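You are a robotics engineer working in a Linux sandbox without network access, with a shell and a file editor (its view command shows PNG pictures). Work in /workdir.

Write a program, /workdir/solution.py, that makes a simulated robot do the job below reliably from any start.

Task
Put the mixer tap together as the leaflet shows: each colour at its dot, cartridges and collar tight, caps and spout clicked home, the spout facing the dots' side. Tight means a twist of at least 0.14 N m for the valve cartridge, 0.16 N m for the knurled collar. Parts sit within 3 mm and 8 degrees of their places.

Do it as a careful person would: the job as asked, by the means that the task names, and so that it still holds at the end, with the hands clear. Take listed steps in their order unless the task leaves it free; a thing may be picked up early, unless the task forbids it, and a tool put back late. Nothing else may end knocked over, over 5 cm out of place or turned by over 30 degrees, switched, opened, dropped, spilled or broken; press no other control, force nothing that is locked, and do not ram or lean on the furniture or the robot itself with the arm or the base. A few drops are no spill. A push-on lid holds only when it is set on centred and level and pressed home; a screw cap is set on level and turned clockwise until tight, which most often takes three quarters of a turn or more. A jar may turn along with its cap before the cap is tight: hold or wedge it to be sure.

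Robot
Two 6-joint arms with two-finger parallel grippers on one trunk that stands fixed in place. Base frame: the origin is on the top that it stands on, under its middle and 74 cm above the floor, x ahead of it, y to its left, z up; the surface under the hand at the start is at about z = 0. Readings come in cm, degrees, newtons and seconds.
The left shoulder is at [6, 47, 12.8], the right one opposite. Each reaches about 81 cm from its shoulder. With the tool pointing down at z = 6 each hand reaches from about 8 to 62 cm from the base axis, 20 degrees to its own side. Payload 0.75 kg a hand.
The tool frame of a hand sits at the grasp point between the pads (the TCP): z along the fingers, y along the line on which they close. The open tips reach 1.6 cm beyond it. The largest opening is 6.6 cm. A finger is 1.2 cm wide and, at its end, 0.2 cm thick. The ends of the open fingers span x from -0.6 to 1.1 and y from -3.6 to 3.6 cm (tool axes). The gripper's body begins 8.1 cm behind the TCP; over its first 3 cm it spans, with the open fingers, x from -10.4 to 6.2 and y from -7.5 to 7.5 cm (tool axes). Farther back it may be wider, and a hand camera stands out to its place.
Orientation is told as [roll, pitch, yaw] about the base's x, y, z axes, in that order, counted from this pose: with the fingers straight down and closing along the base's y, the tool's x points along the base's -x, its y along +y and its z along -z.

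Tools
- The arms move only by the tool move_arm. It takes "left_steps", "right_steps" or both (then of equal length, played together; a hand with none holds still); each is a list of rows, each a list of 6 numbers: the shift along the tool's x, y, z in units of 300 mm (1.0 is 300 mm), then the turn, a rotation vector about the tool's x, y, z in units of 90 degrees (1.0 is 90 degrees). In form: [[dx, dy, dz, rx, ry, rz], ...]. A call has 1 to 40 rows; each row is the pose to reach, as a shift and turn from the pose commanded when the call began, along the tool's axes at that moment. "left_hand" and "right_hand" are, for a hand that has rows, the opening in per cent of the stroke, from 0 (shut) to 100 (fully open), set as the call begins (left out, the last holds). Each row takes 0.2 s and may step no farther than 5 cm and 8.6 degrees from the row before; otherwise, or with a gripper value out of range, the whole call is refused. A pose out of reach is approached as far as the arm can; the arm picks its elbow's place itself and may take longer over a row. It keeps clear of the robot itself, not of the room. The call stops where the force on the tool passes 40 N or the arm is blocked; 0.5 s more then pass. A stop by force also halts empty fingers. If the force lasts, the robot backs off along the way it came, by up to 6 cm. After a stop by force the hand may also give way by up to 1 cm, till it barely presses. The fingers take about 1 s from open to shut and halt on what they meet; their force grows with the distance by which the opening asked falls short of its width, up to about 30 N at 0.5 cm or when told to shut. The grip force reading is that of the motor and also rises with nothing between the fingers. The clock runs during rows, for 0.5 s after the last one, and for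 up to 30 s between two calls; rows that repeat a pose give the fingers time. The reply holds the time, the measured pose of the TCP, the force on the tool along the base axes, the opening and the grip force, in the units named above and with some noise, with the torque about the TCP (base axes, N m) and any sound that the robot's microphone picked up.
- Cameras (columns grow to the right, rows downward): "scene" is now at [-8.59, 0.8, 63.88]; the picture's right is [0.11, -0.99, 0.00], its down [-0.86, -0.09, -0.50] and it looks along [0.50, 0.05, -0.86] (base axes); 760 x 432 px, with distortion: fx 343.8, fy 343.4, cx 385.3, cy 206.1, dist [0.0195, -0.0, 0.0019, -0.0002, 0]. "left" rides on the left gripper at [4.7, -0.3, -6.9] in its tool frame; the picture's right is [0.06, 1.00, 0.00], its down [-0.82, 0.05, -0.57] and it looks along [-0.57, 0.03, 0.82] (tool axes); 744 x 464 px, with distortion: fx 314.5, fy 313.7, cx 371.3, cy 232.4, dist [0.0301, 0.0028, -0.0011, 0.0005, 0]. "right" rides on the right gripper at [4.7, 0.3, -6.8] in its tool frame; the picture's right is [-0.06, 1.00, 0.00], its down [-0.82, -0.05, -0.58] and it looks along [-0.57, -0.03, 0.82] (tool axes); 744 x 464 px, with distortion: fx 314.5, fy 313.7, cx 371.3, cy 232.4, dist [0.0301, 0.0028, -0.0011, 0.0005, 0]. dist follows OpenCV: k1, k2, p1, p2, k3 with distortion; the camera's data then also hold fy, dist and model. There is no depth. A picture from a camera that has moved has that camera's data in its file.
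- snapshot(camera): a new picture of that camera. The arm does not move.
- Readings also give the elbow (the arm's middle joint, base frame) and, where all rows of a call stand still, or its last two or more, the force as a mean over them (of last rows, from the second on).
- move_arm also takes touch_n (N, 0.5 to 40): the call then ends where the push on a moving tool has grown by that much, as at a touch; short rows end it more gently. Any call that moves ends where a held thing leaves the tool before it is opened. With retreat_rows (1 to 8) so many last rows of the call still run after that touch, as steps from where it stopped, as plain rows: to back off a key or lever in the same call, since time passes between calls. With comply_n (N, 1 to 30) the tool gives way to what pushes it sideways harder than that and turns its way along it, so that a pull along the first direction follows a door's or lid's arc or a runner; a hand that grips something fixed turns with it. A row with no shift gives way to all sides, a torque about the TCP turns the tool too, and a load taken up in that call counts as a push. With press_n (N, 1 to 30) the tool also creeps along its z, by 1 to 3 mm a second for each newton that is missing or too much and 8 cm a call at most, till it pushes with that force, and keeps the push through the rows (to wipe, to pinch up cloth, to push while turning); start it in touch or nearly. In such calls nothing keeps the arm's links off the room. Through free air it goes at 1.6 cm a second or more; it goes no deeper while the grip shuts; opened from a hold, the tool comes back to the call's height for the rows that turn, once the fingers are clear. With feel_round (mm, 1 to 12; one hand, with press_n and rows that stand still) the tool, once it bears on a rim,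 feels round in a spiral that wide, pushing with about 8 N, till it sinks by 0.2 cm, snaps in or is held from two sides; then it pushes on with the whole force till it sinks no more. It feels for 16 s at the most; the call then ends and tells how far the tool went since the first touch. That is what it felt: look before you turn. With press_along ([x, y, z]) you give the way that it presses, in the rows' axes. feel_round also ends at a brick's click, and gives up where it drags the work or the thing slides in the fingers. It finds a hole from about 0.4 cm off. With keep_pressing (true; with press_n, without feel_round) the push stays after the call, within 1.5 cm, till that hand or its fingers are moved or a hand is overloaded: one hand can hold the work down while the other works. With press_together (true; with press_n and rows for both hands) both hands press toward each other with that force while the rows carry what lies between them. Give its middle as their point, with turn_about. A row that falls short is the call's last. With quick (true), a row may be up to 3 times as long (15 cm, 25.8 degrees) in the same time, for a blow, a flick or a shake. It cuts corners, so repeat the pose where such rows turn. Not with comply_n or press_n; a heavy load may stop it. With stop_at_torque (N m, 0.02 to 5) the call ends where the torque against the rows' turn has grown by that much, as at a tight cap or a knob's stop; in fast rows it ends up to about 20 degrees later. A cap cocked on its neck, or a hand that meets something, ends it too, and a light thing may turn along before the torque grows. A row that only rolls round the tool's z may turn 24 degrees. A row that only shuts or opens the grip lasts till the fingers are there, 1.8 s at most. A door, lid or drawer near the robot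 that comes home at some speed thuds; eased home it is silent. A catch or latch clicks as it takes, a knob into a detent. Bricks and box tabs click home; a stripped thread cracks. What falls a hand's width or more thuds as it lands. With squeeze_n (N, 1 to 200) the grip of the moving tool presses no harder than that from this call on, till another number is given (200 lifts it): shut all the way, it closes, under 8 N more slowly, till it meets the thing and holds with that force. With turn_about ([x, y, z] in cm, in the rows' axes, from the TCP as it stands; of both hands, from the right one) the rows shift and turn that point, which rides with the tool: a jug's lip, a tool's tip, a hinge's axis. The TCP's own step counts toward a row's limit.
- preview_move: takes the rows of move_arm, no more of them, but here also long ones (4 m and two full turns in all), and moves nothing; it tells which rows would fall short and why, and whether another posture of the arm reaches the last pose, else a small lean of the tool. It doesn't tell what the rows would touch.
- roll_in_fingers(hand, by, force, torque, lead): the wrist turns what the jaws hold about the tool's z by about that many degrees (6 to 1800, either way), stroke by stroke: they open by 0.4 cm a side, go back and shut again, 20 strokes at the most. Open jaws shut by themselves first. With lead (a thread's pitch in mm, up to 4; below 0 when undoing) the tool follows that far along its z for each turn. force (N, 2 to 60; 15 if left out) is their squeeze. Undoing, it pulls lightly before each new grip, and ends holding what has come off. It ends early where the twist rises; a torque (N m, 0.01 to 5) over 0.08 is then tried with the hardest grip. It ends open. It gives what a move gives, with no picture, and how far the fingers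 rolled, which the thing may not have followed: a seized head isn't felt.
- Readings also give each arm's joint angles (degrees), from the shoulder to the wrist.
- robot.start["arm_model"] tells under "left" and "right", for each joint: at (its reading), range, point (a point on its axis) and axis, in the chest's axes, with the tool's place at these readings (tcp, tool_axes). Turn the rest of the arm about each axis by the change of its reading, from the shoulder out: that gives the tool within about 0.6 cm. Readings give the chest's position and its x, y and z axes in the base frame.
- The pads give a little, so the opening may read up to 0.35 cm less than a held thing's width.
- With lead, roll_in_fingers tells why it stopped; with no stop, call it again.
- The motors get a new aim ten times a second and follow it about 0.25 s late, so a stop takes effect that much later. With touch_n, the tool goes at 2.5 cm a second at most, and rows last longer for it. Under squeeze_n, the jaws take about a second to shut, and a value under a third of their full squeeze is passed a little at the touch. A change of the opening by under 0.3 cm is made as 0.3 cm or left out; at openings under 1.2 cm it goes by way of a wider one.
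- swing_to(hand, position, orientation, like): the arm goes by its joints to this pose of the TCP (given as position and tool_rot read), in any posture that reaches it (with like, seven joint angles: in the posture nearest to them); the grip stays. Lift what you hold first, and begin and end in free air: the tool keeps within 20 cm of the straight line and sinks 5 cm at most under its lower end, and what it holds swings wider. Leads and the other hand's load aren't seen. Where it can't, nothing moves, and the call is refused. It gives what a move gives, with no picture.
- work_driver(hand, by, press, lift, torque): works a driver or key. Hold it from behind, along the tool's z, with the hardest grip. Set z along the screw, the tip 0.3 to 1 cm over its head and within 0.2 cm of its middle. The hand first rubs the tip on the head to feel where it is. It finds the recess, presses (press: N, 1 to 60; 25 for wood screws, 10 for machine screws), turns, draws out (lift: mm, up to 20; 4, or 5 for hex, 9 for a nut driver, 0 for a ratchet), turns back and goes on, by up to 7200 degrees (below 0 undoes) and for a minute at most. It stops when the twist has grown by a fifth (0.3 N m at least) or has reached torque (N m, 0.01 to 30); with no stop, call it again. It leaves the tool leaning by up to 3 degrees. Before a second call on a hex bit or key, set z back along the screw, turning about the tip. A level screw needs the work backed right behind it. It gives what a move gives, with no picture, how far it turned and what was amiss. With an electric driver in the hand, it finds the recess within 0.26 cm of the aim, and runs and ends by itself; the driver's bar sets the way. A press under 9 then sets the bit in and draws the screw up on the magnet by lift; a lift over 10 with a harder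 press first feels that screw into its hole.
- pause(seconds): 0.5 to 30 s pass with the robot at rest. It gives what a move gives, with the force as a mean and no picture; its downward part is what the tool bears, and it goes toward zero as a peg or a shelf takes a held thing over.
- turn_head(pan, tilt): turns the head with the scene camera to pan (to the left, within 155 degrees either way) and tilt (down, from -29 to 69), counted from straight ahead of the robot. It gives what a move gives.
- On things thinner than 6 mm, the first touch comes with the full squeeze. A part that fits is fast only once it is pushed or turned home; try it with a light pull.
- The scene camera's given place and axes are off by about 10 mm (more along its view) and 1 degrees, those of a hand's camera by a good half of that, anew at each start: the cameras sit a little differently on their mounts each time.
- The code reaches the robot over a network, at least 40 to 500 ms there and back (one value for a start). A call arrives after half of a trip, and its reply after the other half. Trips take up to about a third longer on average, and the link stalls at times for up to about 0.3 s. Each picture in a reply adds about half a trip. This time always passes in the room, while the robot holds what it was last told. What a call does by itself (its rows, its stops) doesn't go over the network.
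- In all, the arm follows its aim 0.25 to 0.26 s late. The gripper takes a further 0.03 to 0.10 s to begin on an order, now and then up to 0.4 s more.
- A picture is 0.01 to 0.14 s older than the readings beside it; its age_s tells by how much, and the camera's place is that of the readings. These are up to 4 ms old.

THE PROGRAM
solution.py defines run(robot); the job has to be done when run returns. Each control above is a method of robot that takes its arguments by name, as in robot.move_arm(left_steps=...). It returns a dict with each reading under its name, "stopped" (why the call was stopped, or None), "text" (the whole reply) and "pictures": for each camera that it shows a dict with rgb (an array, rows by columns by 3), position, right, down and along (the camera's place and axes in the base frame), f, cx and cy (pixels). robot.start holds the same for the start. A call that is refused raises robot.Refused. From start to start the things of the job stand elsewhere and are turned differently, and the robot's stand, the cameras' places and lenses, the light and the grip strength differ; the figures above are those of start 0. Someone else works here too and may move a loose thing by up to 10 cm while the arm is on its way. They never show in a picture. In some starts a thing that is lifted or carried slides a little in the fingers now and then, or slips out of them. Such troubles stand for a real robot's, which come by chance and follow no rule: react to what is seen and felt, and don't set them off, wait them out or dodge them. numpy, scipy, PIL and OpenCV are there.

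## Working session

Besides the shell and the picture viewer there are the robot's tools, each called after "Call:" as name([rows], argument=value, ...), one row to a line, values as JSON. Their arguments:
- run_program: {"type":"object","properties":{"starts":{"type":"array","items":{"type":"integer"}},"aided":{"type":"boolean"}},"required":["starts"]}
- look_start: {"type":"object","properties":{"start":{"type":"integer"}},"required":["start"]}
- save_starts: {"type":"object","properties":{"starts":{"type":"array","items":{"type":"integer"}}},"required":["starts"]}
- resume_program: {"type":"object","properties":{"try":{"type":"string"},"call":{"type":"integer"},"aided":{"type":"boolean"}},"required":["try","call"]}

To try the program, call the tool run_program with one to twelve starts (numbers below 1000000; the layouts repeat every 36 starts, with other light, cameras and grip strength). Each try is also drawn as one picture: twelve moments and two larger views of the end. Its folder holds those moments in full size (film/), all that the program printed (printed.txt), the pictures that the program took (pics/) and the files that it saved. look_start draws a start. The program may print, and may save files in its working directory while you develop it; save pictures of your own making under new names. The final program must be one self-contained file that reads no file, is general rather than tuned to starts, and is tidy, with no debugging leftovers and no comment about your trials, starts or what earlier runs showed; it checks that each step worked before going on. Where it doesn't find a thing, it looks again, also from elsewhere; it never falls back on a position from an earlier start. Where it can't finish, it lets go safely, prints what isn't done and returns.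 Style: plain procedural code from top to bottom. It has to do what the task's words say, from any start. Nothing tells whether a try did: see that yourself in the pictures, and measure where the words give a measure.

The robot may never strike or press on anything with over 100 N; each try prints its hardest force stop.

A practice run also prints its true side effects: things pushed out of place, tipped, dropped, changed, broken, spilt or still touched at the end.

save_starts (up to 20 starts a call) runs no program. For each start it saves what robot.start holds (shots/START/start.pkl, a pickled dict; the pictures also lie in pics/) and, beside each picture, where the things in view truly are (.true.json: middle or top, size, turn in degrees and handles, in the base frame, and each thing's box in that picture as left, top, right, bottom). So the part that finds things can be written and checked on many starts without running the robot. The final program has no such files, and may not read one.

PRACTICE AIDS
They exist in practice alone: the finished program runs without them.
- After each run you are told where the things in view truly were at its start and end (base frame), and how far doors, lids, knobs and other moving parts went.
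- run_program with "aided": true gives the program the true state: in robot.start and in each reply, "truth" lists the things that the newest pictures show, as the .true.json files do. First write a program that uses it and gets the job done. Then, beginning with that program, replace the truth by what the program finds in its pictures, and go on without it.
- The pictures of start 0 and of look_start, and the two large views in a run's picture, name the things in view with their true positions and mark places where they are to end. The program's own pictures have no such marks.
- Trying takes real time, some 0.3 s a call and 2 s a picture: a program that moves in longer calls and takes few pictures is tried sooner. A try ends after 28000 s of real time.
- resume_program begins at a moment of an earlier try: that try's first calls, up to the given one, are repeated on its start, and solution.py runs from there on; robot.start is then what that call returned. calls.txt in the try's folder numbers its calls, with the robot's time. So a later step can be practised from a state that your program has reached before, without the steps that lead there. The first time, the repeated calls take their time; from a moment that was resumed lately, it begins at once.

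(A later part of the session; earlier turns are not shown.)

```bash
cd /workdir && cat src/e_move.py src/e_plan.py
```

```text
# ---------------------------------------------------------------- moving

SOUNDS = []


def read_tool(hand, reply):
    R = Rotation.from_euler('xyz', reply[hand + '_tool_rot'], degrees=True).as_matrix() @ DOWN
    return frame(R, reply[hand + '_position'])


def take_readings(hand, reply):
    arm = ARM[hand]
    arm['q'] = inverse(hand, read_tool(hand, reply))
    arm['width'] = reply[hand + '_gripper_width']
    arm['force'], arm['torque'] = np.array(reply[hand + '_ft_force']), np.array(reply[hand + '_wrist_torque'])
    SOUNDS.extend(re.findall('snap|pop', ' '.join(re.findall('^heard.*', reply['text'], re.MULTILINE))))


def clicked():
    """Whether the part at hand has snapped home and not popped out since."""
    return SOUNDS[-1:] == ['snap']


def send(robot, hand, steps, **options):
    """One call of move_arm. Returns whether it ran to its end."""
    reply = robot.move_arm(**{hand + '_steps': steps}, **options)
    take_readings(hand, reply)
    load = ARM[hand]['load']
    if load and ('left the tool' in reply['text'] or ARM[hand]['width'] < 0.3 * load['width']):
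        note('  DROPPED', load['name'], (tips(hand) @ load['held'])[:3, 3], ARM[hand]['width'], DEBUG['calls'])  # DEBUG
        load['pose'] = shifted(load['pose'], (tips(hand) @ load['held'] - load['pose'])[:3, 3] * [1, 1, 0])
        load['lost'], ARM[hand]['load'] = True, None
    if reply['stopped'] or 'out of reach' in reply['text']:
        note('STOP', hand, [l for l in reply['text'].splitlines() if not l.startswith(('left_', 'right_', 'time', 'chest', 'head'))])  # DEBUG
        ARM[hand]['command'] = ARM[hand]['q']
        return False
    return ARM[hand]['load'] is load


def drive(robot, hand, aims):
    """Send the motors through these joint angles, in rows of a size that the robot takes."""
    commands = [ARM[hand]['command']]
    for aim in aims:
        old, new = forward(hand, np.array([commands[-1], aim]))[0]
        rows = int(max(length(new[:3, 3] - old[:3, 3]) / 4.2, length(rotvec(new @ np.linalg.inv(old))) / 7.6)) + 1
        commands += list(np.linspace(commands[-1], aim, rows + 1)[1:])
    poses = forward(hand, np.array(commands))[0]
    for first in range(0, len(poses) - 1, 40):
        steps = np.linalg.inv(poses[first]) @ poses[first + 1:first + 41]
        if not send(robot, hand, np.c_[steps[:, :3, 3] / 30, rotvec(steps) / 90].tolist()):
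            return False
    ARM[hand]['command'] = commands[-1]
    return True


def leads(hand, q):
    """How far each motor's aim has to lead its joint: by the sag under the weight, and either way by the friction."""
    upper, fore, roll, wrist = np.sin(np.radians([q[1] + ELBOW_BEND, q[1] + q[2], q[3], q[4]]))
    weight = 1.27 if ARM[hand]['load'] and ARM[hand]['load']['name'] == 'spout' else 1
    return (weight * np.array([0, -0.82 * upper - 0.62 * fore, -0.5 * fore, 0.5 * fore * roll * wrist, 0, 0]),
            np.array([0.18, 0.42 + 0.68 * abs(upper), 0.43, 0.12, 0.19, 0.16]))


def follow(robot, hand, path):
    """Bring the joints through these angles, and leave them at ease, so that they don't creep on."""
    at, way, aims = ARM[hand]['q'].copy(), np.zeros(6), []
    for q in path:
        moves = np.abs(q - at) > 0.09
        way, at = np.where(moves, np.sign(q - at), way), np.where(moves, q, at)
        sag, friction = leads(hand, at)
        aims.append(at + sag + way * friction)
    q0 = ARM[hand]['q']  # DEBUG
    done = drive(robot, hand, aims + [aims[-1]] * 2 + [at + sag])
    DEBUG.setdefault('moves', []).append((hand, q0, at, way, ARM[hand]['q'], len(path), ARM[hand]['load'] and ARM[hand]['load']['name'], DEBUG['calls']))  # DEBUG
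    return done


def anchor(robot, hand):
    """Rows count from the commanded pose, which can't be read and drifts; a swing to where the hand is makes it known."""
    aim = ARM[hand]['q'] + leads(hand, ARM[hand]['q'])[0]
    T = forward(hand, aim)[0]
    orientation = Rotation.from_matrix(T[:3, :3] @ DOWN).as_euler('xyz', degrees=True)
    with suppress(robot.Refused):
        take_readings(hand, robot.swing_to(hand=hand, position=T[:3, 3].tolist(), orientation=orientation.tolist(),
                                           like=np.insert(aim, 2, 0).tolist()))
        ARM[hand]['command'] = aim
    if ARM[hand]['command'] is not aim: note('  ANCHOR REFUSED', hand, aim)  # DEBUG


def straight(hand, start, goal, step):
    """Joint angles along the straight way between two fingertip frames."""
    move = np.r_[goal[:3, 3] - start[:3, 3], rotvec(goal @ np.linalg.inv(start))]
    share = np.linspace(0, 1, int(max(length(move[:3]) / step, length(move[3:]) / 6)) + 2)[1:, None]
    R = Rotation.from_rotvec(share * move[3:], degrees=True).as_matrix() @ start[:3, :3]
    return joints_for(hand, frame(R, start[:3, 3] + share * move[:3]))


def sweep(start, goal, step=6.0):
    return np.linspace(start, goal, int(np.abs(goal - start).max() / step) + 2)[1:]


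def slide(robot, hand, goal, step=0.6):
    """Move straight. The elbow and the wrist are finer than the shoulder, so they take over its smallest moves."""
    path = straight(hand, tips(hand), goal, step)
    ways = tips(hand, path[-1] + 0.01 * np.eye(6))[:, :3, 3] - tips(hand, path[-1])[:3, 3]
    for joint in (0, 1):
        spared = path[:, joint] - ARM[hand]['q'][joint]
        if np.abs(spared).max() < 0.27:
            path[:, joint] -= spared
            path[:, 2:5] += np.outer(spared, np.linalg.lstsq(ways[2:5].T, ways[joint], rcond=0.1)[0])
    return follow(robot, hand, path)


def settle(robot, hand, goal, within):
    """Move straight, and again if need be, till the fingertips are that close to the goal as seen from above."""
    for _ in range(5):
        if not slide(robot, hand, goal, 0.5):
            return False
        if length((tips(hand) - goal)[:2, 3]) < within:
            break
    return True


def lower(robot, hand, goal):
    """Move down gently, and again if the height isn't right. Returns how far above the goal the hand is held up."""
    for attempt in range(4):
        if not slide(robot, hand, goal, 0.3):
            return np.inf
        short = (tips(hand) - goal)[2, 3]
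        DEBUG['shorts'] = DEBUG.get('shorts', [])[:attempt] + [round(short, 2)]  # DEBUG
        if not 0.12 < abs(short) < 0.7 or short > 0 and attempt == 2:
            break
    return short


def wriggle(robot, hand, goal, radius):
    """Move straight, while the wrist leads the fingertips round in small circles."""
    path = straight(hand, tips(hand), goal, 0.025)
    circles = turn(2, 50 * np.arange(len(path)))[:, :2, 0] / [np.sin(np.radians(path[0, 4])), 1]
    path[:-1, 3:5] += np.degrees(radius / HAND_LENGTH) * circles[:-1]
    return follow(robot, hand, path)


def feel_height(robot, hand, touching):
    """Touch a level surface lightly. Returns how much higher the fingertips meet it than at the expected frame."""
    for depth in (0.3, 0.6, 0.9):
        slide(robot, hand, shifted(touching, -depth * UP), 0.3)
        height = (tips(hand) - touching)[2, 3]
        if height + depth > 0.28:
            break
    note('  felt %.2f' % height, depth, ARM[hand]['force'])  # DEBUG
    return height


def relax(robot, hand):
    drive(robot, hand, [ARM[hand]['q'] + leads(hand, ARM[hand]['q'])[0]])


def jaws(robot, hand, width, squeeze=200):
    return send(robot, hand, [[0] * 6], squeeze_n=squeeze, **{hand + '_hand': 100 * min(width / FULL_OPENING, 1)})


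def aloft(hand, reach, bearing, height, heading, pitch):
    """Joint angles for a pose that is told from the shoulder, alike for both arms."""
    place = shoulder(hand) * [1, 1, 0] + reach * turn(2, SIDE[hand] * bearing)[:, 0] + height * UP
    return joints_for(hand, tip_frame(place, SIDE[hand] * (bearing + heading), pitch))


# ---------------------------------------------------------------- keeping clear of things

def block(low, high, spacing):
    """Points that fill a box."""
    axes = [np.linspace(a, b, int((b - a) / spacing) + 2) for a, b in zip(low, high)]
    return np.stack(np.meshgrid(*axes), -1).reshape(-1, 3)


def filling(shape, spacing):
    """Points that fill a shape's solids."""
    points = []
    for s in shape:
        radius = s['radii'][0]
        box = block((-radius, -radius, 0), (radius, radius, s['height']), spacing)
        box[:, :2] *= (np.abs(box[:, :2]).max(1) / np.maximum(length(box[:, :2]), 1e-6))[:, None]
        points.append(carry(s['T'], box))
    return np.concatenate(points)


def furnish():
    """Note what stands still, and the bounds beyond which walls may begin."""
    leaflet, tap = WORLD['leaflet'], WORLD['tap']
    robot_body = [solid(0, 1, 5.5), solid(1, 60, 6.2)]
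    for hand in SIDE:
        base = [solid(0, 1.5, 11.1), solid(1.5, 13, 10.6), solid(13, 20, 6.5)]
        robot_body += moved(base, frame(p=shoulder(hand) * [1, 1, 0]))
    stands = [carry(thing['pose'], block((-2.7, -2.7, 0), (2.7, 2.7, 2.6), 0.5))
              for thing in WORLD['things'] if thing['name'] == 'spout']
    WORLD['fixtures'] = np.concatenate(stands + [
        carry(tap, block(*BOARD, 0.5)), carry(tap, block((-2.9, -10.6, 2.4), (2.9, 10.6, 4.4), 0.5)),
        carry(tap, block((-1.5, -14.2, 0), (1.5, 14.2, 0.7), 0.5)), carry(tap, filling(SHAPES['bosses'], 0.4)),
        carry(WORLD['rack'], block(*RACK, 0.3)), carry(leaflet, block((-SHEET[0] - 0.3, 0, -0.6), SHEET + [0.3, 1, 0], 0.6)),
        filling(robot_body, 1.2)])
    places = np.array([thing['pose'][:3, 3] for thing in WORLD['things']])
    WORLD['bounds'] = [max(places[:, 0].max() + 6, leaflet[0, 3] + 18), max(places[:, 1].max() + 9, 57),
                       max(9 - places[:, 1].min(), 62)]


def obstacles(without=None):
    """Points on everything but the given thing: the fixtures, the parts, and a hand that holds one of them."""
    parts = [carry(thing['pose'], filling(SHAPES[thing['name']], 0.3)) for thing in WORLD['things'] if thing is not without]
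    hands = [carry(tips(hand), np.r_[HAND_BODY, finger_points(ARM[hand]['width'])[:, :3]])
             for hand in SIDE if ARM[hand]['load'] and ARM[hand]['load'] is not without]
    return cKDTree(np.concatenate([WORLD['fixtures']] + parts + hands))


def finger_points(opening):
    """Points on both fingers in the fingertips' frame, each with the distance that counts as a touch."""
    return np.array([[x, side * (opening / 2 + y), -d, 0.15 + 0.08 * taper]
                     for d in np.r_[0:3:0.5, 3:13:1.0] for taper in [min(d, 8.8)] for side in (-1, 1)
                     for x in np.linspace(max(-0.5 - 0.37 * d, -3.4), 0.5 + 0.2 * taper, 3) for y in (0, 0.2 + 0.45 * taper)])


HAND_BODY = np.concatenate([block(low, high, 1.8) for low, high in [
    ((-2.9, -5.4, -12.1), (2.1, 5.4, -8.9)), ((3.8, -2.2, -11.1), (5.8, 2.2, -8.9)),
    ((-11.4, -2.5, -16.1), (-3, 2.5, -11.1)), ((-4.2, -3.8, -21), (3.4, 3.8, -13.5))]])


def distance_to_room(points, room, most):
    ahead, left, right = WORLD['bounds']
    return np.min([room.query(points, distance_upper_bound=most)[0], ahead - points[..., 0],
                   left - points[..., 1], right + points[..., 1]], 0)


def gaps(hand, q, opening, room, load=np.zeros((0, 3))):
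    """The room that is left round the arm, the hand and the points of its load, for each set of joint angles."""
    T, fingers = tips(hand, q), finger_points(opening)
    body, elbow = carry(T, HAND_BODY), forward(hand, q)[1]
    forearm = np.linspace(elbow, T[..., :3, 3] - 21.6 * T[..., :3, 2], 5, axis=-2)
    return np.concatenate([distance_to_room(carry(T, fingers[:, :3]), room, 3) - fingers[:, 3],
                           np.minimum(distance_to_room(body, room, 3.5), body[..., 2] + 0.2) - 0.8,
                           distance_to_room(carry(T, load), room, 2.5) - 0.2,
                           distance_to_room(forearm, room, 7) - 4.5], -1).min(-1).clip(None, 2)


def strain(hand, frames):
    """How awkward it is for an arm to bring its fingertips to these frames; infinite where it can't."""
    q, lean = joints_for(hand, frames), np.degrees(np.arccos(np.clip(-frames[..., 2, 2], -1, 1)))
    spare = np.minimum(q - JOINT_LOW, JOINT_HIGH - q) / [6, 10, 15, 30, 15, 40]
    cost = (np.maximum(1 - spare, 0) ** 2).sum(-1) + (lean / 45) ** 2 + (q[..., 3] / 120) ** 2 + (q[..., 5] / 200) ** 2
    return np.where(in_range(q) & (lean < 57) & (np.abs(frames[..., 2, 1]) < 0.18), cost, np.inf)


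def backed(T, cm):
    return T @ frame(p=[0, 0, -cm])


def visit_cost(hand, frames, opening, room, extra=0.0, most=24, limit=np.inf):
    """The cost of coming to each frame, along the tool's axis or from above. Only the cheapest few are checked and count."""
    stages = np.array([frames, backed(frames, 2), backed(frames, HOVER), shifted(frames, LIFT * UP)])
    rough, cost = strain(hand, stages).max(0) + extra, np.full(len(frames), np.inf)
    best = [k for k in np.argsort(rough)[:most] if rough[k] < limit]
    if best:
        gap = gaps(hand, joints_for(hand, stages[:, best]), opening, room).min(0)
        cost[best] = rough[best] + np.where(gap > 0.1, 5 * np.maximum(1 - gap / 1.3, 0) ** 2, np.inf)
    return cost


def raised(hand, q, height):
    """The joint angles with the fingertips at least that high, and drawn in as far as that needs."""
    T = tips(hand, q)
    inward = (shoulder(hand) - T[:3, 3]) * [1, 1, 0]
    shifts = max(height - T[2, 3], 0) * UP + np.arange(0, 20, 2)[:, None] * inward / length(inward)
    choices = joints_for(hand, shifted(T, shifts))
    return choices[in_range(choices, 0.5).argmax()] if in_range(choices, 0.5).any() and T[2, 3] < height else q


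def route(hand, goal, opening, room, load):
    """The lowest way to the joint angles that keeps well clear of everything: its corners, and whether it is free."""
    start, routes = ARM[hand]['q'], []
    vias = [[raised(hand, start, height), raised(hand, goal, height)] for height in (0, 6, 9, 12, 15, 19, 23, 26)]
    vias += [[first[0], aloft(hand, *middle), last[1]] for first in vias[1::2] for last in vias[1::2] for middle in WAYPOINTS]
    for via in vias:
        corners = [start] + via + [goal]
        q = np.concatenate([sweep(a, b, 1.5) for a, b in zip(corners, corners[1:])])
        T, gap = tips(hand, q), gaps(hand, q, opening, room, load)
        gap = np.minimum(gap, carry(T, np.r_[load, [[0, 0, 0]]])[..., 2].min(-1))
        ends = np.minimum(length(T[:, :3, 3] - T[0, :3, 3]) / 5 + gap[0], length(T[:, :3, 3] - T[-1, :3, 3]) / 5 + gap[-1])
        lack = np.maximum(np.minimum(ends - 0.3, 1.9) - gap, 0)
        routes.append((corners[1:], np.all((gap > 0) | (lack < 0.3)), np.sum(lack ** 3)))
        DEBUG['lack'] = routes[-1] is min(routes, key=lambda r: (not r[1], r[2])) and (lack.max(), gap[lack.argmax()]) or DEBUG['lack']  # DEBUG
        if lack.max() == 0:
            break
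    return min(routes, key=lambda r: (not r[1], r[2]))[:2]


# ---------------------------------------------------------------- choosing grips and ways

def tips_over(name):
    return 'cartridge' in name or name == 'shroud'


def grips(name):
    """The ways to hold a thing, each with the fingertips' frame in the thing's and a rank: 0 if it can be fitted from
    that grip, 1 if it can only be put elsewhere, 2 if that is a makeshift for tight places."""
    part, found = PARTS[name], []

    def add(rank, point, heading, pitch, width, cost, room=1.4, bite=0.3):
        found.append({'T': backed(tip_frame(point, heading, pitch), -bite), 'heading': heading, 'width': width,
                      'opening': min(width + room, FULL_OPENING), 'rank': rank, 'cost': cost})
    if name == 'spout':
        for heading in (0, 180):
            for pitch in range(-55, 46, 5):
                add(0, arch(75), heading, pitch, part['width'], 0, bite=1.0)
        return found
    for pitch in range(-180, 180, 5) if tips_over(name) else range(-55, 46, 5):
        rise = (0.3 + 0.3 * abs(np.sin(np.radians(pitch)))) * UP
        point, heading = part['tip'] * UP + rise, 45 * (name == 'handle')
        if name == 'handle' and abs(pitch) > 15:
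            add(1, 0.6 * UP + rise, 0, pitch, 5.5, 1)
        elif pitch % 10 == 0 or abs(pitch) > 30:
            add(int(abs(pitch) > 10), point, heading, pitch, part['width'], abs(pitch) / 40 * (abs(pitch) <= 10))
            for skew in (0,) if 'cartridge' in name or abs(pitch) > 55 else (-5, 0, 5):
                add(2, point, heading + skew, pitch, part['width'], 1, room=0.7)
        if 'cartridge' in name and abs(pitch) <= 90:
            add(2, 4.4 * UP, 0, pitch, 0.8, 1, room=0.8)
        if 'cartridge' in name and abs(pitch) >= 90:
            add(2, 0.15 * UP, 0, pitch, 1.8, 2, room=0.8)
        if 'cartridge' in name and abs(pitch) == 90:
            add(2, 1.8 * UP, 0, pitch, part['width'], 4, room=0.8, bite=-0.3)
        for heading in [*range(-30, 31, 15), *range(150, 211, 15)] if name == 'handle' and pitch % 10 == 5 else ():
            add(2, [2.4, 0, 0.45] + rise, heading, pitch, 1.1, 2, room=1.0)
        for heading in (90, -90) if name == 'base ring' and pitch % 10 == 5 else ():
            add(2, point + [1.95, 0, 0], heading, pitch, 0.7, 2, room=1.0)
    return found


def symmetries(name):
    return yawed({'handle': range(0, 360, 90), 'spout': [0]}.get(name, range(0, 360, 15)))


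def fitting(hand, boss, name, grip, room):
    """The cost of fitting a thing from this grip, and the thing's turn about its boss as it goes on."""
    part = PARTS[name]
    if name == 'spout':
        turns = np.arange(0, 360, 10)
        frames = shifted(WORLD['tap'] @ yawed(turns), (part['release'] + 1.6) * UP) @ grip['T']
        cost = visit_cost(hand, frames, grip['opening'], room, np.abs(turns - 180) / 180)
        return cost.min(), turns[cost.argmin()]
    if (hand, boss) not in WORLD['seats']:
        return np.inf, 0
    angle = SIDE[hand] * WORKING_HEADING - grip['heading']
    heights = np.outer([part['release'], part['rims'][0] + ENTRY], UP)
    return strain(hand, shifted(WORLD['seats'][hand, boss] @ yawed(angle), heights) @ grip['T']).max(), angle


def resting_places(name, boss, room):
    """Free places on the table, each with the cost of getting the thing on from there to its boss: first upright ones;
    then, for a thing that can't be stood up from where it lies, ones on its side; last, ones upside down."""
    spots = TABLE[::8, ::8][open_table()[::8, ::8]]
    free = room.query(spots + UP)[0] - max(length(filling(SHAPES[name], 1)[:, :2]))
    keep = (free > 1.8) & (spots[:, 0] > 8) & (spots[:, 0] < 50) & (np.abs(spots[:, 1]) < 42)
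    spots, crowding = spots[keep], 3 * np.maximum(1 - free[keep] / 5, 0) ** 2
    onward = np.full(len(spots), np.inf)
    for hand in [hand for hand in SIDE if (hand, boss) in WORLD['seats']]:
        frames = tip_frame(spots + (PARTS[name]['tip'] + HOVER) * UP, SIDE[hand] * WORKING_HEADING)
        onward = np.minimum(onward, np.maximum(strain(hand, frames), strain(hand, shifted(frames, -HOVER * UP))) * 2)
    ready, turns = np.isfinite(onward), symmetries(name)
    onward[~ready] = 8 + 0.2 * cKDTree(spots[ready]).query(spots[~ready])[0]
    places, costs = (frame(p=spots)[:, None] @ turns).reshape(-1, 4, 4), np.repeat(onward + crowding, len(turns))
    yield places, costs
    if tips_over(name):
        lying = (frame(p=spots[crowding < 0.5])[:, None] @ resting_poses(name)[:24:2]).reshape(-1, 4, 4)
        frames, opening = lying @ tip_frame((PARTS[name]['tip'] + 0.35) * UP, 180, 40), PARTS[name]['width'] + 1.8
        righting = np.min([visit_cost(hand, frames, opening, room, most=200) for hand in SIDE], 0)
        yield (lying[:, None] @ yawed([0, 180])).reshape(-1, 4, 4), np.repeat(righting + 8, 2)
    if name == 'shroud':
        yield places @ resting_poses(name)[-1], costs + 16


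def plan(thing, boss):
    """The best next move for a thing: a hand, a grip, the turn of the thing within its symmetry, and either nothing more,
    to fit it at once, or a place on the table from where it can be taken better."""
    name, room, picks = thing['name'], obstacles(thing), []
    turns, best, on_table = symmetries(name), {'cost': np.inf}, thing['pose'][2, 3] < 4
    for rank, good_enough in enumerate([RELAY_COST, 3 * RELAY_COST, np.inf]):
        for hand in SIDE:
            for grip in [grip for grip in grips(name) if grip['rank'] == rank]:
                frames = thing['pose'] @ turns @ grip['T']
                cost = visit_cost(hand, frames, grip['opening'], room, grip['cost'] + setbacks(thing, hand, frames), limit=best['cost'])
                if cost.min() < best['cost']:
                    picks.append({'cost': cost.min(), 'hand': hand, 'grip': grip, 'turn': turns[cost.argmin()], 'place': None})
                    onward, angle = fitting(hand, boss, name, grip, room) if rank == 0 and on_table else (np.inf, 0)
                    best = min(best, dict(picks[-1], cost=cost.min() + onward, angle=angle), key=lambda move: move['cost'])
        for places, onward in resting_places(name, boss, room) if rank and name != 'spout' else ():
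            for move in sorted(picks, key=lambda move: move['cost']):
                allowed = best['cost'] - RELAY_COST - move['cost']
                worth, grip = onward < allowed, move['grip']
                if worth.any():
                    cost = visit_cost(move['hand'], places[worth] @ grip['T'], grip['opening'], room, onward[worth], 60, allowed)
                    if cost.min() < allowed:
                        best = dict(move, cost=RELAY_COST + move['cost'] + cost.min(), place=places[worth][cost.argmin()])
            if 'hand' in best:
                break
        if best['cost'] < good_enough:
            return best
    return None


def plan_swivel(spout, angle):
    """The hand and the grip that can turn the fitted spout farthest toward that angle, and by how much."""
    room, angles, choices = obstacles(spout), np.linspace(0, angle, int(abs(angle) / 10) + 2), []
    for hand in SIDE:
        for grip in grips('spout'):
            cost = np.maximum.accumulate(visit_cost(hand, spout['pose'] @ yawed(angles) @ grip['T'], grip['opening'], room))
            cost += np.abs(angle - angles) / 10 + 3 * (angles != angle) + setbacks(spout, hand, spout['pose'] @ grip['T'][None])
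            choices.append({'cost': cost.min(), 'hand': hand, 'grip': grip, 'turn': np.eye(4), 'angle': angles[cost.argmin()]})
    return min([move for move in choices if np.isfinite(move['cost'])], key=lambda move: move['cost'], default=None)


def viewpoints(hand, point):
    """Two postures in which a hand's camera looks down aslant at a point, from different sides."""
    headings, pitches, away = [values.ravel() for values in np.meshgrid(np.arange(0, 360, 10), [-40, -48, -56], [15, 17.5, 20, 23])]
    eyes = point - away[:, None] * turn(2, headings)[..., 0] + 8.5 * UP
    frames = tip_frame(eyes, headings, pitches) @ frame(p=ARM[hand]['tips'][:3, 3] - ARM[hand]['mount'][:3, 3])
    cost = strain(hand, frames) + away / 4
    gap = gaps(hand, joints_for(hand, frames[np.isfinite(cost)]), FULL_OPENING, obstacles())
    cost[np.isfinite(cost)] += np.where(gap > 0.7, 2 * (2 - gap), np.inf)
    pairs = cost[:, None] + cost + 12 * np.cos(np.radians(headings[:, None] - headings)) ** 2
    best = sorted(np.unravel_index(pairs.argmin(), pairs.shape), key=lambda k: -cost[k])
    return list(joints_for(hand, frames[best])) if np.isfinite(pairs.min()) else []


def setbacks(thing, hand, frames):
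    """An extra cost for grips like those that were tried in vain on this thing where it lies."""
    cost = np.zeros(len(frames))
    for other, T in thing.get('tried', []):
        near = np.exp(-(length((frames - T)[:, :3, 3]) / 1.5) ** 2)
        cost += near * (2 + 5 * (other == hand) * np.exp(-(length(rotvec(frames @ np.linalg.inv(T))) / 20) ** 2))
    return cost
```

```bash
cd /workdir && cat src/f_job.py
```

```text
# ---------------------------------------------------------------- the job

PARKED = (24, 8, 22, 0, 0)
LOOKOUTS = [PARKED, (33, 20, 20, -30, 15), (44, 15, 23, 0, -5), (42, 40, 22, 10, -10), (44, 60, 21, -10, 0),
            (38, 68, 20, -40, -10), (38, 55, 20, -100, -10), (32, 30, 20, -120, 0), (30, 45, 21, -50, 25),
            (28, 40, 20, 50, -25), (36, 64, 20, 65, 10), (27, 62, 20, 150, 0), (36, 10, 20, 150, -10)]
WAYPOINTS = [(40, 55, 17, 0, 0), (36, 25, 19, 0, 0)]
WORKING_HEADING, HOVER, LIFT, ENTRY, RELAY_COST = 45, 5.0, 3.0, 1.4, 4.0

# For each part: the fingertips' height over its foot, its width there and the squeeze; then the heights of its foot
# as it passes each rim of what it goes onto, as it is let go, and at home.
PARTS = {name: dict(zip(('tip', 'width', 'squeeze', 'rims', 'release', 'home'), values)) for name, values in {
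    'seat seal': (0.42, 1.8, 5, [6.4], 5.98, 4.4),
    'red cartridge': (1.35, 2.7, 20, [6.4], 5.75, 5.7), 'blue cartridge': (1.35, 2.7, 20, [6.4], 5.75, 5.7),
    'base ring': (0.27, 4.6, 10, [11.0, 7.6, 6.4], 4.6, 4.4), 'shroud': (2.0, 4.0, 26, [11.0, 8.0, 6.4], 5.4, 5.2),
    'handle': (0.9, 2.2, 26, [11.0], 8.75, 8.6),
    'red cap': (0.3, 1.8, 28, [11.0], 10.45, 10.4), 'blue cap': (0.3, 1.8, 28, [11.0], 10.45, 10.4),
    'strainer': (0.4, 2.5, 24, [7.4], 7.0, 4.4), 'bush': (0.65, 2.5, 26, [7.4], 6.8, 5.2),
    'spout seal': (0.45, 2.5, 2.5, [7.4], 7.1, 6.6), 'collar': (0.6, 4.4, 15, [7.4], 6.75, 6.7),
    'spout': (0, 1.8, 30, [7.8], 5.6, 5.4)}.items()}
# For the parts that sink into a bore: the opening, and the fingertips' height over the foot, to feel that they are down.
SUNKEN = {'seat seal': (0, 0.85), 'strainer': (0, 1.8), 'bush': (1.4, 1.85), 'spout seal': (1.85, 0.8)}
DROOP = frame(p=2.6 * UP) @ frame(turn(1, 5)) @ frame(p=-2.6 * UP)  # how the loose spout leans in the collar
SLIPS = np.stack(np.meshgrid(np.arange(-10, 11), [0], np.arange(-10, 11), indexing='ij'), -1)[:, 0] / 10
PECKS = 0.075 * np.sqrt(np.arange(22))[:, None] * turn(2, 137.5 * np.arange(22))[..., 0]  # a spiral of places to try
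LEAFLET = [('seat seal', 'red'), ('seat seal', 'blue'), ('red cartridge', 'red'), ('blue cartridge', 'blue'),
           ('base ring', 'red'), ('base ring', 'blue'), ('shroud', 'red'), ('shroud', 'blue'),
           ('handle', 'red'), ('handle', 'blue'), ('red cap', 'red'), ('blue cap', 'blue'),
           ('strainer', 'middle'), ('bush', 'middle'), ('spout seal', 'middle'), ('collar', 'middle'), ('spout', 'middle')]


def begin(robot):
    for hand in SIDE:
        mount = np.linalg.inv(read_tool(hand, robot.start)) @ stated_pose(robot.start['pictures'][hand])
        ARM[hand] = {'base': np.eye(4), 'offset': np.zeros(6), 'tips': frame(p=[0.38, 0, 1.72]),
                     'stated mount': mount, 'mount': mount, 'load': None}
        take_readings(hand, robot.start)
        ARM[hand]['command'] = ARM[hand]['q']
        anchor(robot, hand)
        follow(robot, hand, sweep(ARM[hand]['q'], aloft(hand, *PARKED)))


def tour(hand):
    """Joint angles from which a hand's camera sees the whole table: the lookouts, and halfway to each."""
    corners = np.array([aloft(hand, *lookout) for lookout in LOOKOUTS + [PARKED]])
    return np.stack([(corners[:-1] + corners[1:]) / 2, corners[1:]], 1).reshape(-1, 6)


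def survey(robot):
    """Find the tap and its parts in pictures by both hands; if something is missing, again from twice as many places."""
    for step in (2, 1):
        views = []
        for hand in SIDE:
            for q in tour(hand)[step - 1::step]:
                follow(robot, hand, sweep(ARM[hand]['q'], q))
                views.append(look(robot, hand))
        WORLD.clear()
        with suppress(ValueError, IndexError):  # too few features to work with
            calibrate(views)
            find_tap(views)
        if 'tap' in WORLD:
            find_rack(views)
            WORLD['things'] = find_things(views, [name for name, _ in LEAFLET])
            note('survey', len(WORLD['things']), [(t['name'], '%.2f' % t['score']) for t in WORLD['things'][-4:]], DEBUG['tap'][0], DEBUG['rack'])  # DEBUG
            if len(WORLD['things']) == len(LEAFLET):
                break


def travel(robot, hand, goal, anyhow=False):
    """Go through free air to the joint angles, with the other arm parked."""
    for other in SIDE:
        if other != hand and np.abs(ARM[other]['q'] - aloft(other, *PARKED)).max() > 3:
            go(robot, other, aloft(other, *PARKED), anyhow=True)
    return go(robot, hand, goal, anyhow)


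def go(robot, hand, goal, anyhow=False):
    """Take the best way to the joint angles if it is free, or anyhow. Returns whether the hand got there."""
    arm, load = ARM[hand], ARM[hand]['load']
    anchor(robot, hand)
    points = carry(load['held'], filling(SHAPES[load['name']], 0.8)) if load else np.zeros((0, 3))
    corners, free = route(hand, goal, arm['width'], obstacles(load), points)
    note('  route', hand, len(corners), 'lack %.1f gap %.1f' % DEBUG['lack'], np.array([tips(hand, q)[2, 3] for q in corners]))  # DEBUG
    if not free and not anyhow:
        return False
    for corner in corners:
        if np.abs(corner - arm['q']).max() > 0.8 and not follow(robot, hand, sweep(arm['q'], corner)):
            return False
    return True


def measure_seats(robot):
    """Where each arm finds each boss that it can work on: by a look from close by, turned as it will work there,
    and by a touch on its rim."""
    WORLD['seats'] = {}
    for hand in SIDE:
        for boss, y in sorted(WORLD['bosses'].items(), key=lambda item: SIDE[hand] * item[1]):
            shape, seat = SHAPES[boss + ' boss'], WORLD['tap'] @ frame(p=[0, y, 0])
            rim = tip_frame(shape[0]['T'][:3, 3] + shape[0]['height'] * UP, SIDE[hand] * WORKING_HEADING)
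            if not np.isfinite(strain(hand, shifted(seat @ rim, np.outer([0, 2.2, 4.5], UP))).max()):
                continue
            jaws(robot, hand, 4.6)
            travel(robot, hand, joints_for(hand, backed(seat @ rim, 2.2)))
            view = look(robot, hand)
            log('seat', view, boss=boss)  # DEBUG
            seat, score = fit(shape, seat, [view], sliding(1.2), 0.12)
            note('seat', hand, boss, (seat - WORLD['tap'] @ frame(p=[0, y, 0]))[:3, 3], '%.2f' % score)  # DEBUG
            if score > 0.15:
                jaws(robot, hand, 2 * shape[0]['hole'] + 0.2)
                settle(robot, hand, backed(seat @ rim, 0.7), 0.1)
                height = feel_height(robot, hand, seat @ rim)
                WORLD['seats'][hand, boss] = fit(shape, shifted(seat, height * UP), [view], sliding(0.4), 0.1, rounds=4)[0]
                slide(robot, hand, backed(tips(hand), 3))


def locate(thing, view, reach):
    """Measure a thing from close by. Returns whether it is still there, and lies much as it did."""
    name, upright = thing['name'], thing['pose'][2, 2] > 0.7
    shape, typical = SHAPES[name], TYPICAL_LIKENESS[name]
    turns = 8 * reach * (name in ('handle', 'spout') or not upright)
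    spans = np.array(sliding(reach, turns), float)
    if name == 'spout':
        spans[:2, :3] = thing['pose'][:3, :2].T * [[0.3 * reach], [reach]] * [1, 1, 0]
    pose, score = fit(shape, thing['pose'], [view], spans, 0.12, rounds=3)
    note('  locate', (pose - thing['pose'])[:3, 3], '%.2f' % score)  # DEBUG
    log('locate', view, name=name, pose=pose)  # DEBUG
    if score < 0.9 * typical and name != 'spout' and pose[2, 3] < 4:
        other, better = recognise(name, middle_of(name, pose) * [1, 1, 0], [view], 2)
        if better > max(1.2 * score, 0.75 * typical):
            note('  lies otherwise', (other - thing['pose'])[:3, 3], '%.2f' % better)  # DEBUG
            thing.update(pose=other, lost=False)
            return False
    thing['lost'] = score < (0.3 if thing.get('sought') else 0.5) * typical
    if not thing['lost']:
        thing['pose'] = pose
    return not thing['lost']


def likeness_in_hand(robot, hand):
    """How well a new picture shows the load at each shift along the pads."""
    load, view = ARM[hand]['load'], look(robot, hand)
    squash = np.diag([1, (ARM[hand]['width'] + 0.1) / PARTS['spout seal']['width'] if load['name'] == 'spout seal' else 1, 1, 1])
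    scores = likeness(SHAPES[load['name']], tips(hand) @ shifted(squash @ load['gripped'], SLIPS.reshape(-1, 3)), [view], (), 0.15)
    log('held', view, name=load['name'], pose=tips(hand) @ load['gripped'])  # DEBUG
    return np.maximum(scores / max(scores.max(), 0.25) - 0.3, 0).reshape(SLIPS.shape[:2])


def check_load(robot, hand):
    """Measure how far the load has slid in the fingers, by how it looks now and how it looked when it was gripped."""
    load = ARM[hand]['load']
    match = cv2.filter2D(likeness_in_hand(robot, hand), -1, load['first look'], borderType=cv2.BORDER_CONSTANT)
    slip = SLIPS.reshape(-1, 3)[((match + 0.3) * np.exp(-np.abs(SLIPS) @ [0.3, 0, 0.1])).argmax()]
    note('  in hand', slip, '%.2f' % (match.max() / (1e-9 + (load['first look'] ** 2).sum())), 'w', ARM[hand]['width'], truth_of(robot, hand, load, False))  # DEBUG
    load['held'] = shifted(load['gripped'], slip)


def sight_spigot(robot, hand, seat):
    """Measure with the other hand's camera how the held spout's spigot hangs over the collar. Returns whether both are seen."""
    load, watcher, views = ARM[hand]['load'], next(other for other in SIDE if other != hand), []
    resting, collar = load['pose'], shifted(seat, (PARTS['collar']['home'] - 0.5) * UP)
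    load['pose'] = tips(hand) @ load['held']
    jaws(robot, watcher, FULL_OPENING)
    for q in viewpoints(watcher, seat[:3, 3] + 8.6 * UP):
        if go(robot, watcher, q):
            views.append(look(robot, watcher))
    pose, load['pose'] = load['pose'], resting
    if not views:
        return False
    hanging = moved(SHAPES['spigot'], frame(p=-arch(75)))
    top = fit(hanging, pose @ frame(p=arch(75)), views, np.diag([0, 0, 1.6, 10, 10, 0])[2:5], 0.2, rounds=1)[0]
    spigot, score = fit(SHAPES['spigot'], top @ frame(p=-arch(75)), views, np.diag([0.3, 0.3, 0.3, 2.4, 2.4, 0])[:5], 0.15, rounds=4)
    seen, also = fit(SHAPES['collar'], collar, views, sliding(0.8) + [[0, 0, 0.4, 0, 0, 0]], 0.12, moved(SHAPES['spigot'], spigot), 4)
    note('  spigot', (spigot - pose)[:3, 3], 'tilt', np.degrees(spigot[:2, 2]), '%.2f' % score, 'collar', (seen - collar)[:3, 3], '%.2f' % also, 'w', ARM[hand]['width'])  # DEBUG
    for view in views:  # DEBUG
        log('watch', view, name='spigot', pose=spigot)  # DEBUG
        log('watch', view, name='collar', pose=seen)  # DEBUG
    load['held'] = np.linalg.inv(tips(hand)) @ shifted(spigot, (collar - seen)[:3, 3])
    return min(score, also) > 0.12


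def grasp(robot, thing, move):
    """Go to the thing and close the fingers on it. Returns whether they hold it."""
    hand, grip, squeeze = move['hand'], move['grip'], PARTS[thing['name']]['squeeze']
    thing['pose'], ARM[hand]['grip'] = thing['pose'] @ move['turn'], grip
    jaws(robot, hand, grip['opening'])
    if not travel(robot, hand, joints_for(hand, backed(thing['pose'] @ grip['T'], HOVER))):
        return False
    for reach, back in ((1.5, 2.2), (0.4, 0.7)):
        if not locate(thing, look(robot, hand), reach):
            return False
        if not settle(robot, hand, backed(thing['pose'] @ grip['T'], back), 0.1 * back + 0.03):
            return False
    if abs(lower(robot, hand, thing['pose'] @ grip['T'])) > 0.22:
        return False
    note('  at', (np.linalg.inv(thing['pose'] @ grip['T']) @ tips(hand))[:3, 3])  # DEBUG
    jaws(robot, hand, 0, squeeze)
    note('  shut', ARM[hand]['width'])  # DEBUG
    if not -0.5 - 0.9 * (thing['name'] == 'spout seal') < ARM[hand]['width'] - grip['width'] < 0.3:
        return False
    held = np.linalg.inv(tips(hand)) @ thing['pose']
    held[1, 3] -= (held @ grip['T'])[1, 3]
    thing.update(held=held, gripped=held, width=ARM[hand]['width'], tried=[], sought=False)
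    ARM[hand]['load'] = thing
    thing['first look'] = likeness_in_hand(robot, hand)
    return True


def let_go(robot, hand, back):
    """Open the fingers a little and draw back along them."""
    ARM[hand]['load'], grip = None, ARM[hand]['grip']
    relax(robot, hand)
    jaws(robot, hand, max(ARM[hand]['width'] + 0.6, min(grip['width'] + 0.9, grip['opening'])))
    slide(robot, hand, backed(tips(hand), back))


def set_down(robot, hand, place):
    """Put the load down at that place, or, if there is no way there, back where it came from."""
    arm, load = ARM[hand], ARM[hand]['load']
    for place, anyhow in ((place, False), (load['pose'], True)):
        above = joints_for(hand, shifted(place, LIFT * UP) @ np.linalg.inv(load['held']))
        if arm['load'] and travel(robot, hand, above, anyhow):
            check_load(robot, hand)
            goal = place @ np.linalg.inv(load['held'])
            if settle(robot, hand, shifted(goal, (0.7 + 2.3 * (load['name'] == 'spout')) * UP), 0.12):
                lower(robot, hand, goal)
            break
    if arm['load']:
        load['pose'] = place
    let_go(robot, hand, HOVER)


def press_home(robot, hand):
    """Push straight down, step by step, till it clicks."""
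    arm, start, drift = ARM[hand], tips(hand), np.zeros(3)
    for depth in np.arange(0.5, 4.2, 0.4):
        if clicked() or arm['force'][2] > 30:
            break
        q = joints_for(hand, shifted(start, -depth * UP - drift))
        drive(robot, hand, [q + leads(hand, q)[0]] * 2)
        drift += (tips(hand) - start)[:3, 3] * [0.7, 0.7, 0]
        note('  press', '%.1f' % depth, (tips(hand) - start)[:3, 3], arm['force'], arm['torque'])  # DEBUG
    relax(robot, hand)


def work_down(robot, hand, seat):
    """Lower the load onto a boss, feeling for the way past each rim. Returns whether it got down to where it is let go."""
    load = ARM[hand]['load']
    part = PARTS[load['name']]

    def at(height, offset=0):
        return shifted(seat, height * UP + offset) @ np.linalg.inv(load['held'])
    seat = inject(seat, load)  # DEBUG
    for rim in part['rims']:
        for attempt, offset in enumerate(PECKS):
            if attempt or rim == part['rims'][0]:
                if not slide(robot, hand, at(rim + 1.2)):
                    return False
                if load['name'] != 'spout':
                    check_load(robot, hand)
                elif not sight_spigot(robot, hand, seat):
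                    return False
            release = part['release'] + max(part['tip'] - (at(0) - seat)[2, 3], 0)  # the fingertips go no lower than planned
            depth = max(rim - 0.55, release)
            if depth > rim - 0.15 or not settle(robot, hand, at(rim + 0.3, offset), 0.05):
                return False
            above = (tips(hand) - at(rim + 0.3, offset))[:3, 3]  # DEBUG
            if load['name'] not in ('spout', 'spout seal', 'seat seal'):
                wriggle(robot, hand, at(depth, offset), 0.13)
            short = lower(robot, hand, at(depth, offset))
            if not ARM[hand]['load']:
                return False
            note('  down %.2f' % depth, offset[:2], above, (tips(hand) - at(depth, offset))[:3, 3], ARM[hand]['force'], *DEBUG['shorts'])  # DEBUG
            if short < 0.2 + 0.01 * attempt:
                break
        else:
            return False
        seat = shifted(seat, (tips(hand) - at(depth))[:3, 3] * [1, 1, 0])
    if depth > release:
        lower(robot, hand, at(release))
        note('  down', (tips(hand) - at(release))[:3, 3], ARM[hand]['force'], *DEBUG['shorts'])  # DEBUG
    if ARM[hand]['load'] and load['name'] != 'spout':  # DEBUG
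        log('last', look(robot, hand), name=load['name'], pose=tips(hand) @ load['held'])  # DEBUG
        note('  last', truth_of(robot, hand, load, False))  # DEBUG
    return ARM[hand]['load'] is load


def insert(robot, hand, boss, angle):
    """Bring the load down onto its boss, or lift it off again if it won't go. Returns whether it left the fingers there."""
    load = ARM[hand]['load']
    part, seat = PARTS[load['name']], WORLD['seats'].get((hand, boss), WORLD['tap']) @ yawed(angle)
    entry = shifted(seat, (part['rims'][0] + ENTRY) * UP) @ np.linalg.inv(load['held'])
    if not travel(robot, hand, joints_for(hand, entry)):
        return False
    if not work_down(robot, hand, seat) and ARM[hand]['load']:
        slide(robot, hand, shifted(tips(hand), (entry - tips(hand))[2, 3] * UP))
        return False
    let_go(robot, hand, max((entry - tips(hand))[2, 3], 3))
    load.update(pose=shifted(seat, part['home'] * UP), lost=False)
    log('placed', look(robot, hand), name=load['name'], pose=load['pose'], boss=boss)  # DEBUG
    note('  placed', truth_of(robot, hand, load, False))  # DEBUG
    return True


def over(hand, thing, height):
    """The fingertips' frame, pointing straight down, at a height over the foot of a thing."""
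    return tip_frame(thing['pose'][:3, 3] + height * UP, heading_of(tips(hand)) + 180)


def tamp(robot, hand, thing):
    """Push a part down in its bore with the fingertips, and stir it if it resists. Returns whether it is down."""
    opening, height = SUNKEN[thing['name']]
    top, short = over(hand, thing, height), 0
    jaws(robot, hand, opening, 10)
    for radius in (0, 0.3, 0.45):
        settle(robot, hand, backed(top, short + 0.3 if radius else 2.4), 0.06)
        if radius:
            wriggle(robot, hand, backed(top, max(short - 0.8, 0)), radius)
        short = min(lower(robot, hand, top), 2.4)
        note('  tamp', (tips(hand) - top)[:3, 3], ARM[hand]['force'], ARM[hand]['width'], *DEBUG['shorts'])  # DEBUG
        if short < 0.4:
            break
    else:
        thing['pose'] = shifted(thing['pose'], (height + short - SHAPES[thing['name']][0]['height']) * UP)
    slide(robot, hand, backed(top, 4.2))
    jaws(robot, hand, 3.5)
    return short < 0.4


def in_place(robot, hand, thing, boss):
    """Whether pictures from two sides show a thing at home. If not, note that it is caught higher up, or gone."""
    name, views = thing['name'], [look(robot, hand)]
    slide(robot, hand, tips(hand) @ yawed(-80 * SIDE[hand]))
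    views.append(look(robot, hand))
    others = [s for other in WORLD['things'] if other.get('fitted') for s in moved(SHAPES[other['name']], other['pose'])]
    others += moved(SHAPES[boss + ' boss'], WORLD['seats'][hand, boss])
    turns = 8 * (name == 'handle')
    home = fit(SHAPES[name], thing['pose'], views, sliding(0.3, turns) + [[0, 0, 0.3, 0, 0, 0]], 0.15, others)[1]
    pose, caught = fit(SHAPES[name], shifted(thing['pose'], 2.5 * UP), views, sliding(0.6, turns) + [[0, 0, 1.7, 0, 0, 0]], 0.2, others, 2)
    note('  in place %.2f caught %.2f' % (home, caught), (pose - thing['pose'])[:3, 3], truth_of(robot, hand, thing, False))  # DEBUG
    for view in views:  # DEBUG
        log('in place', view, name=name, pose=thing['pose'], boss=boss, others=others)  # DEBUG
    if name not in SUNKEN and caught > max(1.1 * home, 0.9 * TYPICAL_LIKENESS[name]):
        thing['pose'] = pose
        return False
    return home > 0.4 * TYPICAL_LIKENESS[name] or not search(robot, thing, gone=False)


def click_cap(robot, hand, cap):
    """Press a cap home with the tips of the shut fingers. Returns whether it has clicked."""
    if not clicked():
        top = over(hand, cap, 1.2)
        jaws(robot, hand, 0, 10)
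        if settle(robot, hand, backed(top, 0.5), 0.08) and slide(robot, hand, top, 0.3):
            press_home(robot, hand)
        slide(robot, hand, backed(top, 2.5))
    log('pressed', look(robot, hand), name=cap['name'], pose=cap['pose'])  # DEBUG
    note('  placed', truth_of(robot, hand, cap, False))  # DEBUG
    return clicked()


def tighten(robot, hand, thing, boss):
    """Screw a thing down by quarter turns of the wrist, till the twist has shown in two grips that it is tight."""
    arm, seat, part = ARM[hand], WORLD['seats'][hand, boss], PARTS[thing['name']]
    heading = heading_of(seat) + SIDE[hand] * 90 + 45
    hold = tip_frame(seat[:3, 3] + 6.9 * UP, heading) @ frame(p=arm['tips'][:3, 3] * [1, 1, 0])
    roll, turned, tight = np.eye(6)[5] * SIDE[hand], 0, 0
    jaws(robot, hand, part['width'] + 0.9)
    travel(robot, hand, joints_for(hand, backed(hold, 3.5)))
    settle(robot, hand, backed(hold, 2), 0.1)
    twists = []  # DEBUG
    while turned < 2000 and tight < 2:
        settle(robot, hand, hold, 0.15)
        jaws(robot, hand, 0, 19 if thing['name'] == 'collar' else 25)
        twists.append('w%.2f z%.2f' % (arm['width'], tips(hand)[2, 3] - hold[2, 3]))  # DEBUG
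        if arm['width'] < 0.7 * part['width']:
            jaws(robot, hand, part['width'] + 0.8)
            break
        start, step = arm['command'], 90 if turned < 900 else 15 if tight else 30
        for angle in range(step, 91, step):
            drive(robot, hand, [start + angle * roll] * 2)
            turned, twist = turned + step, arm['torque'][2]
            twists.append('%.2f' % twist)  # DEBUG
            if twist >= 0.25:
                break
        tight += twist >= 0.25
        drive(robot, hand, [arm['command'] - 15 * max(twist - 0.05, 0) * roll])
        jaws(robot, hand, part['width'] + 0.8)
        drive(robot, hand, [start])
    slide(robot, hand, backed(tips(hand), 4.5))
    thing['pose'] = shifted(thing['pose'], -0.5 * (tight == 2) * UP)
    note('  screwed', turned, ' '.join(twists))  # DEBUG
    log('screwed', look(robot, hand), name=thing['name'], pose=thing['pose'], boss=boss)  # DEBUG
    note('  placed', truth_of(robot, hand, thing, False))  # DEBUG
    return tight == 2 and turned > 500


def finish_spout(robot, spout):
    """Turn the spout toward the dots, in as many grips as that takes, and then click it home."""
    def askew():
        return wrap(heading_of(WORLD['tap']) + 180 - heading_of(spout['pose']))
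    spout['pose'] = spout['pose'] @ DROOP
    for _ in range(8):
        move = plan_swivel(spout, askew())
        if move is None:
            break
        hand, last, home = move['hand'], move['angle'] == askew(), False
        note('swivel', hand, '%.0f of %.0f' % (move['angle'], askew()), 'cost %.1f' % move['cost'], describe(spout['pose'] @ move['grip']['T']))  # DEBUG
        if grasp(robot, spout, move):
            ARM[hand]['load'], angle = None, askew() if last else move['angle']
            axis = WORLD['seats'].get((hand, 'middle'), WORLD['tap'])
            turns = axis @ yawed(np.linspace(0, angle, int(abs(angle) / 2.5) + 2)) @ np.linalg.inv(axis)
            start = tips(hand)  # DEBUG
            follow(robot, hand, joints_for(hand, turns @ tips(hand)))
            note('  turned %.1f' % angle, (tips(hand) - turns[-1] @ start)[:3, 3], ARM[hand]['force'])  # DEBUG
            spout['pose'] = turns[-1] @ spout['pose']
            if last and abs(angle) < 5:
                settle(robot, hand, spout['pose'] @ np.linalg.inv(DROOP) @ np.linalg.inv(spout['pose']) @ tips(hand), 0.1)
                spy(robot, hand, 'straight', spout)  # DEBUG
                press_home(robot, hand)
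                home = clicked()
                spout['pose'] = spout['pose'] @ np.linalg.inv(DROOP) if home else spout['pose']
        elif spout['lost']:
            break
        let_go(robot, hand, HOVER)
        found = locate(spout, look(robot, hand), 0.8)
        spy(robot, hand, 'released', spout)  # DEBUG
        note('  placed', truth_of(robot, hand, spout, False), 'askew %.1f' % askew())  # DEBUG
        if home:
            return found and clicked() and abs(askew()) < 7
    return False


def search(robot, thing, gone=True):
    """Look for a thing round its last place; if it is known to be gone from there, then farther off and less choosily."""
    others = [other for other in WORLD['things'] if other is not thing]
    spot, views = thing['pose'][:3, 3] * [1, 1, 0], []

    def off_sight(choice):
        camera = flange(choice[0], choice[1]) @ ARM[choice[0]]['mount']
        sight = spot - camera[:3, 3]
        return length(sight) * (3 - 2 * sight @ camera[:3, 2] / length(sight))
    choices = sorted([(hand, q) for hand in SIDE for q in tour(hand)], key=off_sight)
    stages = [(choices[:6], 14, [0.75, 0.6]), (choices[6:14], 25, [0.75, 0.48]), (choices[14::2], 200, [0.75, 0.42])]
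    for group, radius, standards in stages if gone else [(choices[:6], 14, [0.75])]:
        for hand, q in sorted(group, key=lambda choice: (choice[0], choice[1][5])):
            travel(robot, hand, q)
            views.append(without_edges_of(obstacles(thing).data, look(robot, hand)))
            log('search', views[-1], name=thing['name'], pose=thing['pose'])  # DEBUG
        found = find_things(views, [thing['name']], others, length(TABLE - spot) < radius, standards=standards)
        if found:
            note('  found again', (found[0]['pose'] - thing['pose'])[:3, 3])  # DEBUG
            thing.update(pose=found[0]['pose'], lost=False, sought=True)
            return True
    return False


def secure(robot, hand, thing, boss):
    """Finish the fitting of a thing that has been let go on its boss. Returns whether it then sits as it should."""
    name = thing['name']
    if name == 'spout':
        return finish_spout(robot, thing)
    if 'cap' in name:
        return click_cap(robot, hand, thing)
    if 'cartridge' in name or name == 'collar':
        return tighten(robot, hand, thing, boss)
    return (name not in SUNKEN or tamp(robot, hand, thing)) and in_place(robot, hand, thing, boss)


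def install(robot, name, boss):
    """Fetch a part, by way of other places on the table if need be, and fit it. Returns whether that worked."""
    loose = [thing for thing in WORLD['things'] if thing['name'] == name and not thing.get('fitted')]
    if not loose:
        loose = [{'name': name, 'pose': WORLD['tap'], 'lost': True}]
        WORLD['things'] += loose
    thing = max(loose, key=lambda thing: (np.linalg.inv(WORLD['tap']) @ thing['pose'])[1, 3] * WORLD['bosses'][boss])
    SOUNDS.clear()
    for _ in range(14):
        if thing.get('lost') and not search(robot, thing):
            return False
        move = plan(thing, boss)
        if move is None:
            return False
        hand = move['hand']
        note(name, boss, hand, thing['pose'][:2, 3], 'cost %.1f' % move['cost'], describe(thing['pose'] @ move['turn'] @ move['grip']['T']), 'w', move['grip']['width'], '' if move['place'] is None else ('relay', move['place'][:3, 3]))  # DEBUG
        tried = thing.get('tried', []) + [(hand, thing['pose'] @ move['turn'] @ move['grip']['T'])]
        if not grasp(robot, thing, move):
            note('  FAILED', tips(hand)[:3, 3], truth_of(robot, hand, thing))  # DEBUG
            if not thing.get('lost'):
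                thing['tried'] = tried
                let_go(robot, hand, 3)
            continue
        spy(robot, hand, 'gripped')  # DEBUG
        if name == 'spout':  # it is heavy: till it has been measured, reckon that it hangs lower
            thing['held'] = thing['held'] @ frame(p=-UP)
        lifted = slide(robot, hand, shifted(tips(hand), (LIFT + 1.7 * (name == 'spout')) * UP))
        spy(robot, hand, 'lifted')  # DEBUG
        if lifted and move['place'] is None and insert(robot, hand, boss, move['angle']):
            thing['fitted'] = secure(robot, hand, thing, boss)
            if thing['fitted'] or name == 'spout':
                return thing['fitted']
        if ARM[hand]['load']:
            set_down(robot, hand, thing['pose'] if move['place'] is None else move['place'])
            thing['tried'] = tried
    return False


def withdraw(robot):
    """Put back whatever a hand still holds, and take both hands clear of the work."""
    for hand in SIDE:
        if ARM[hand]['load']:
            set_down(robot, hand, ARM[hand]['load']['pose'])
    for hand in SIDE:
        go(robot, hand, aloft(hand, *PARKED), anyhow=True)


def run(robot):
    steps = list(LEAFLET)
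    try:
        begin(robot)
        survey(robot)
        if 'things' in WORLD:
            furnish()
            measure_seats(robot)
            checkpoint(robot, 0)  # DEBUG
            if 'work' in globals(): return work(robot, 0)  # DEBUG
            while steps and install(robot, *steps[0]):
                steps.pop(0)
                checkpoint(robot, len(LEAFLET) - len(steps))  # DEBUG
            if steps: checkpoint(robot, 99)  # DEBUG
        else:
            print('The tap body was not found.')
    except Exception as error:
        print('The work was broken off:', error)
        import traceback; traceback.print_exc()  # DEBUG
    if 'fixtures' in WORLD:
        with suppress(robot.Refused):
            withdraw(robot)
    if steps:
        print('Not done:', '; '.join(f'{name} at the {boss} boss' for name, boss in steps))
```

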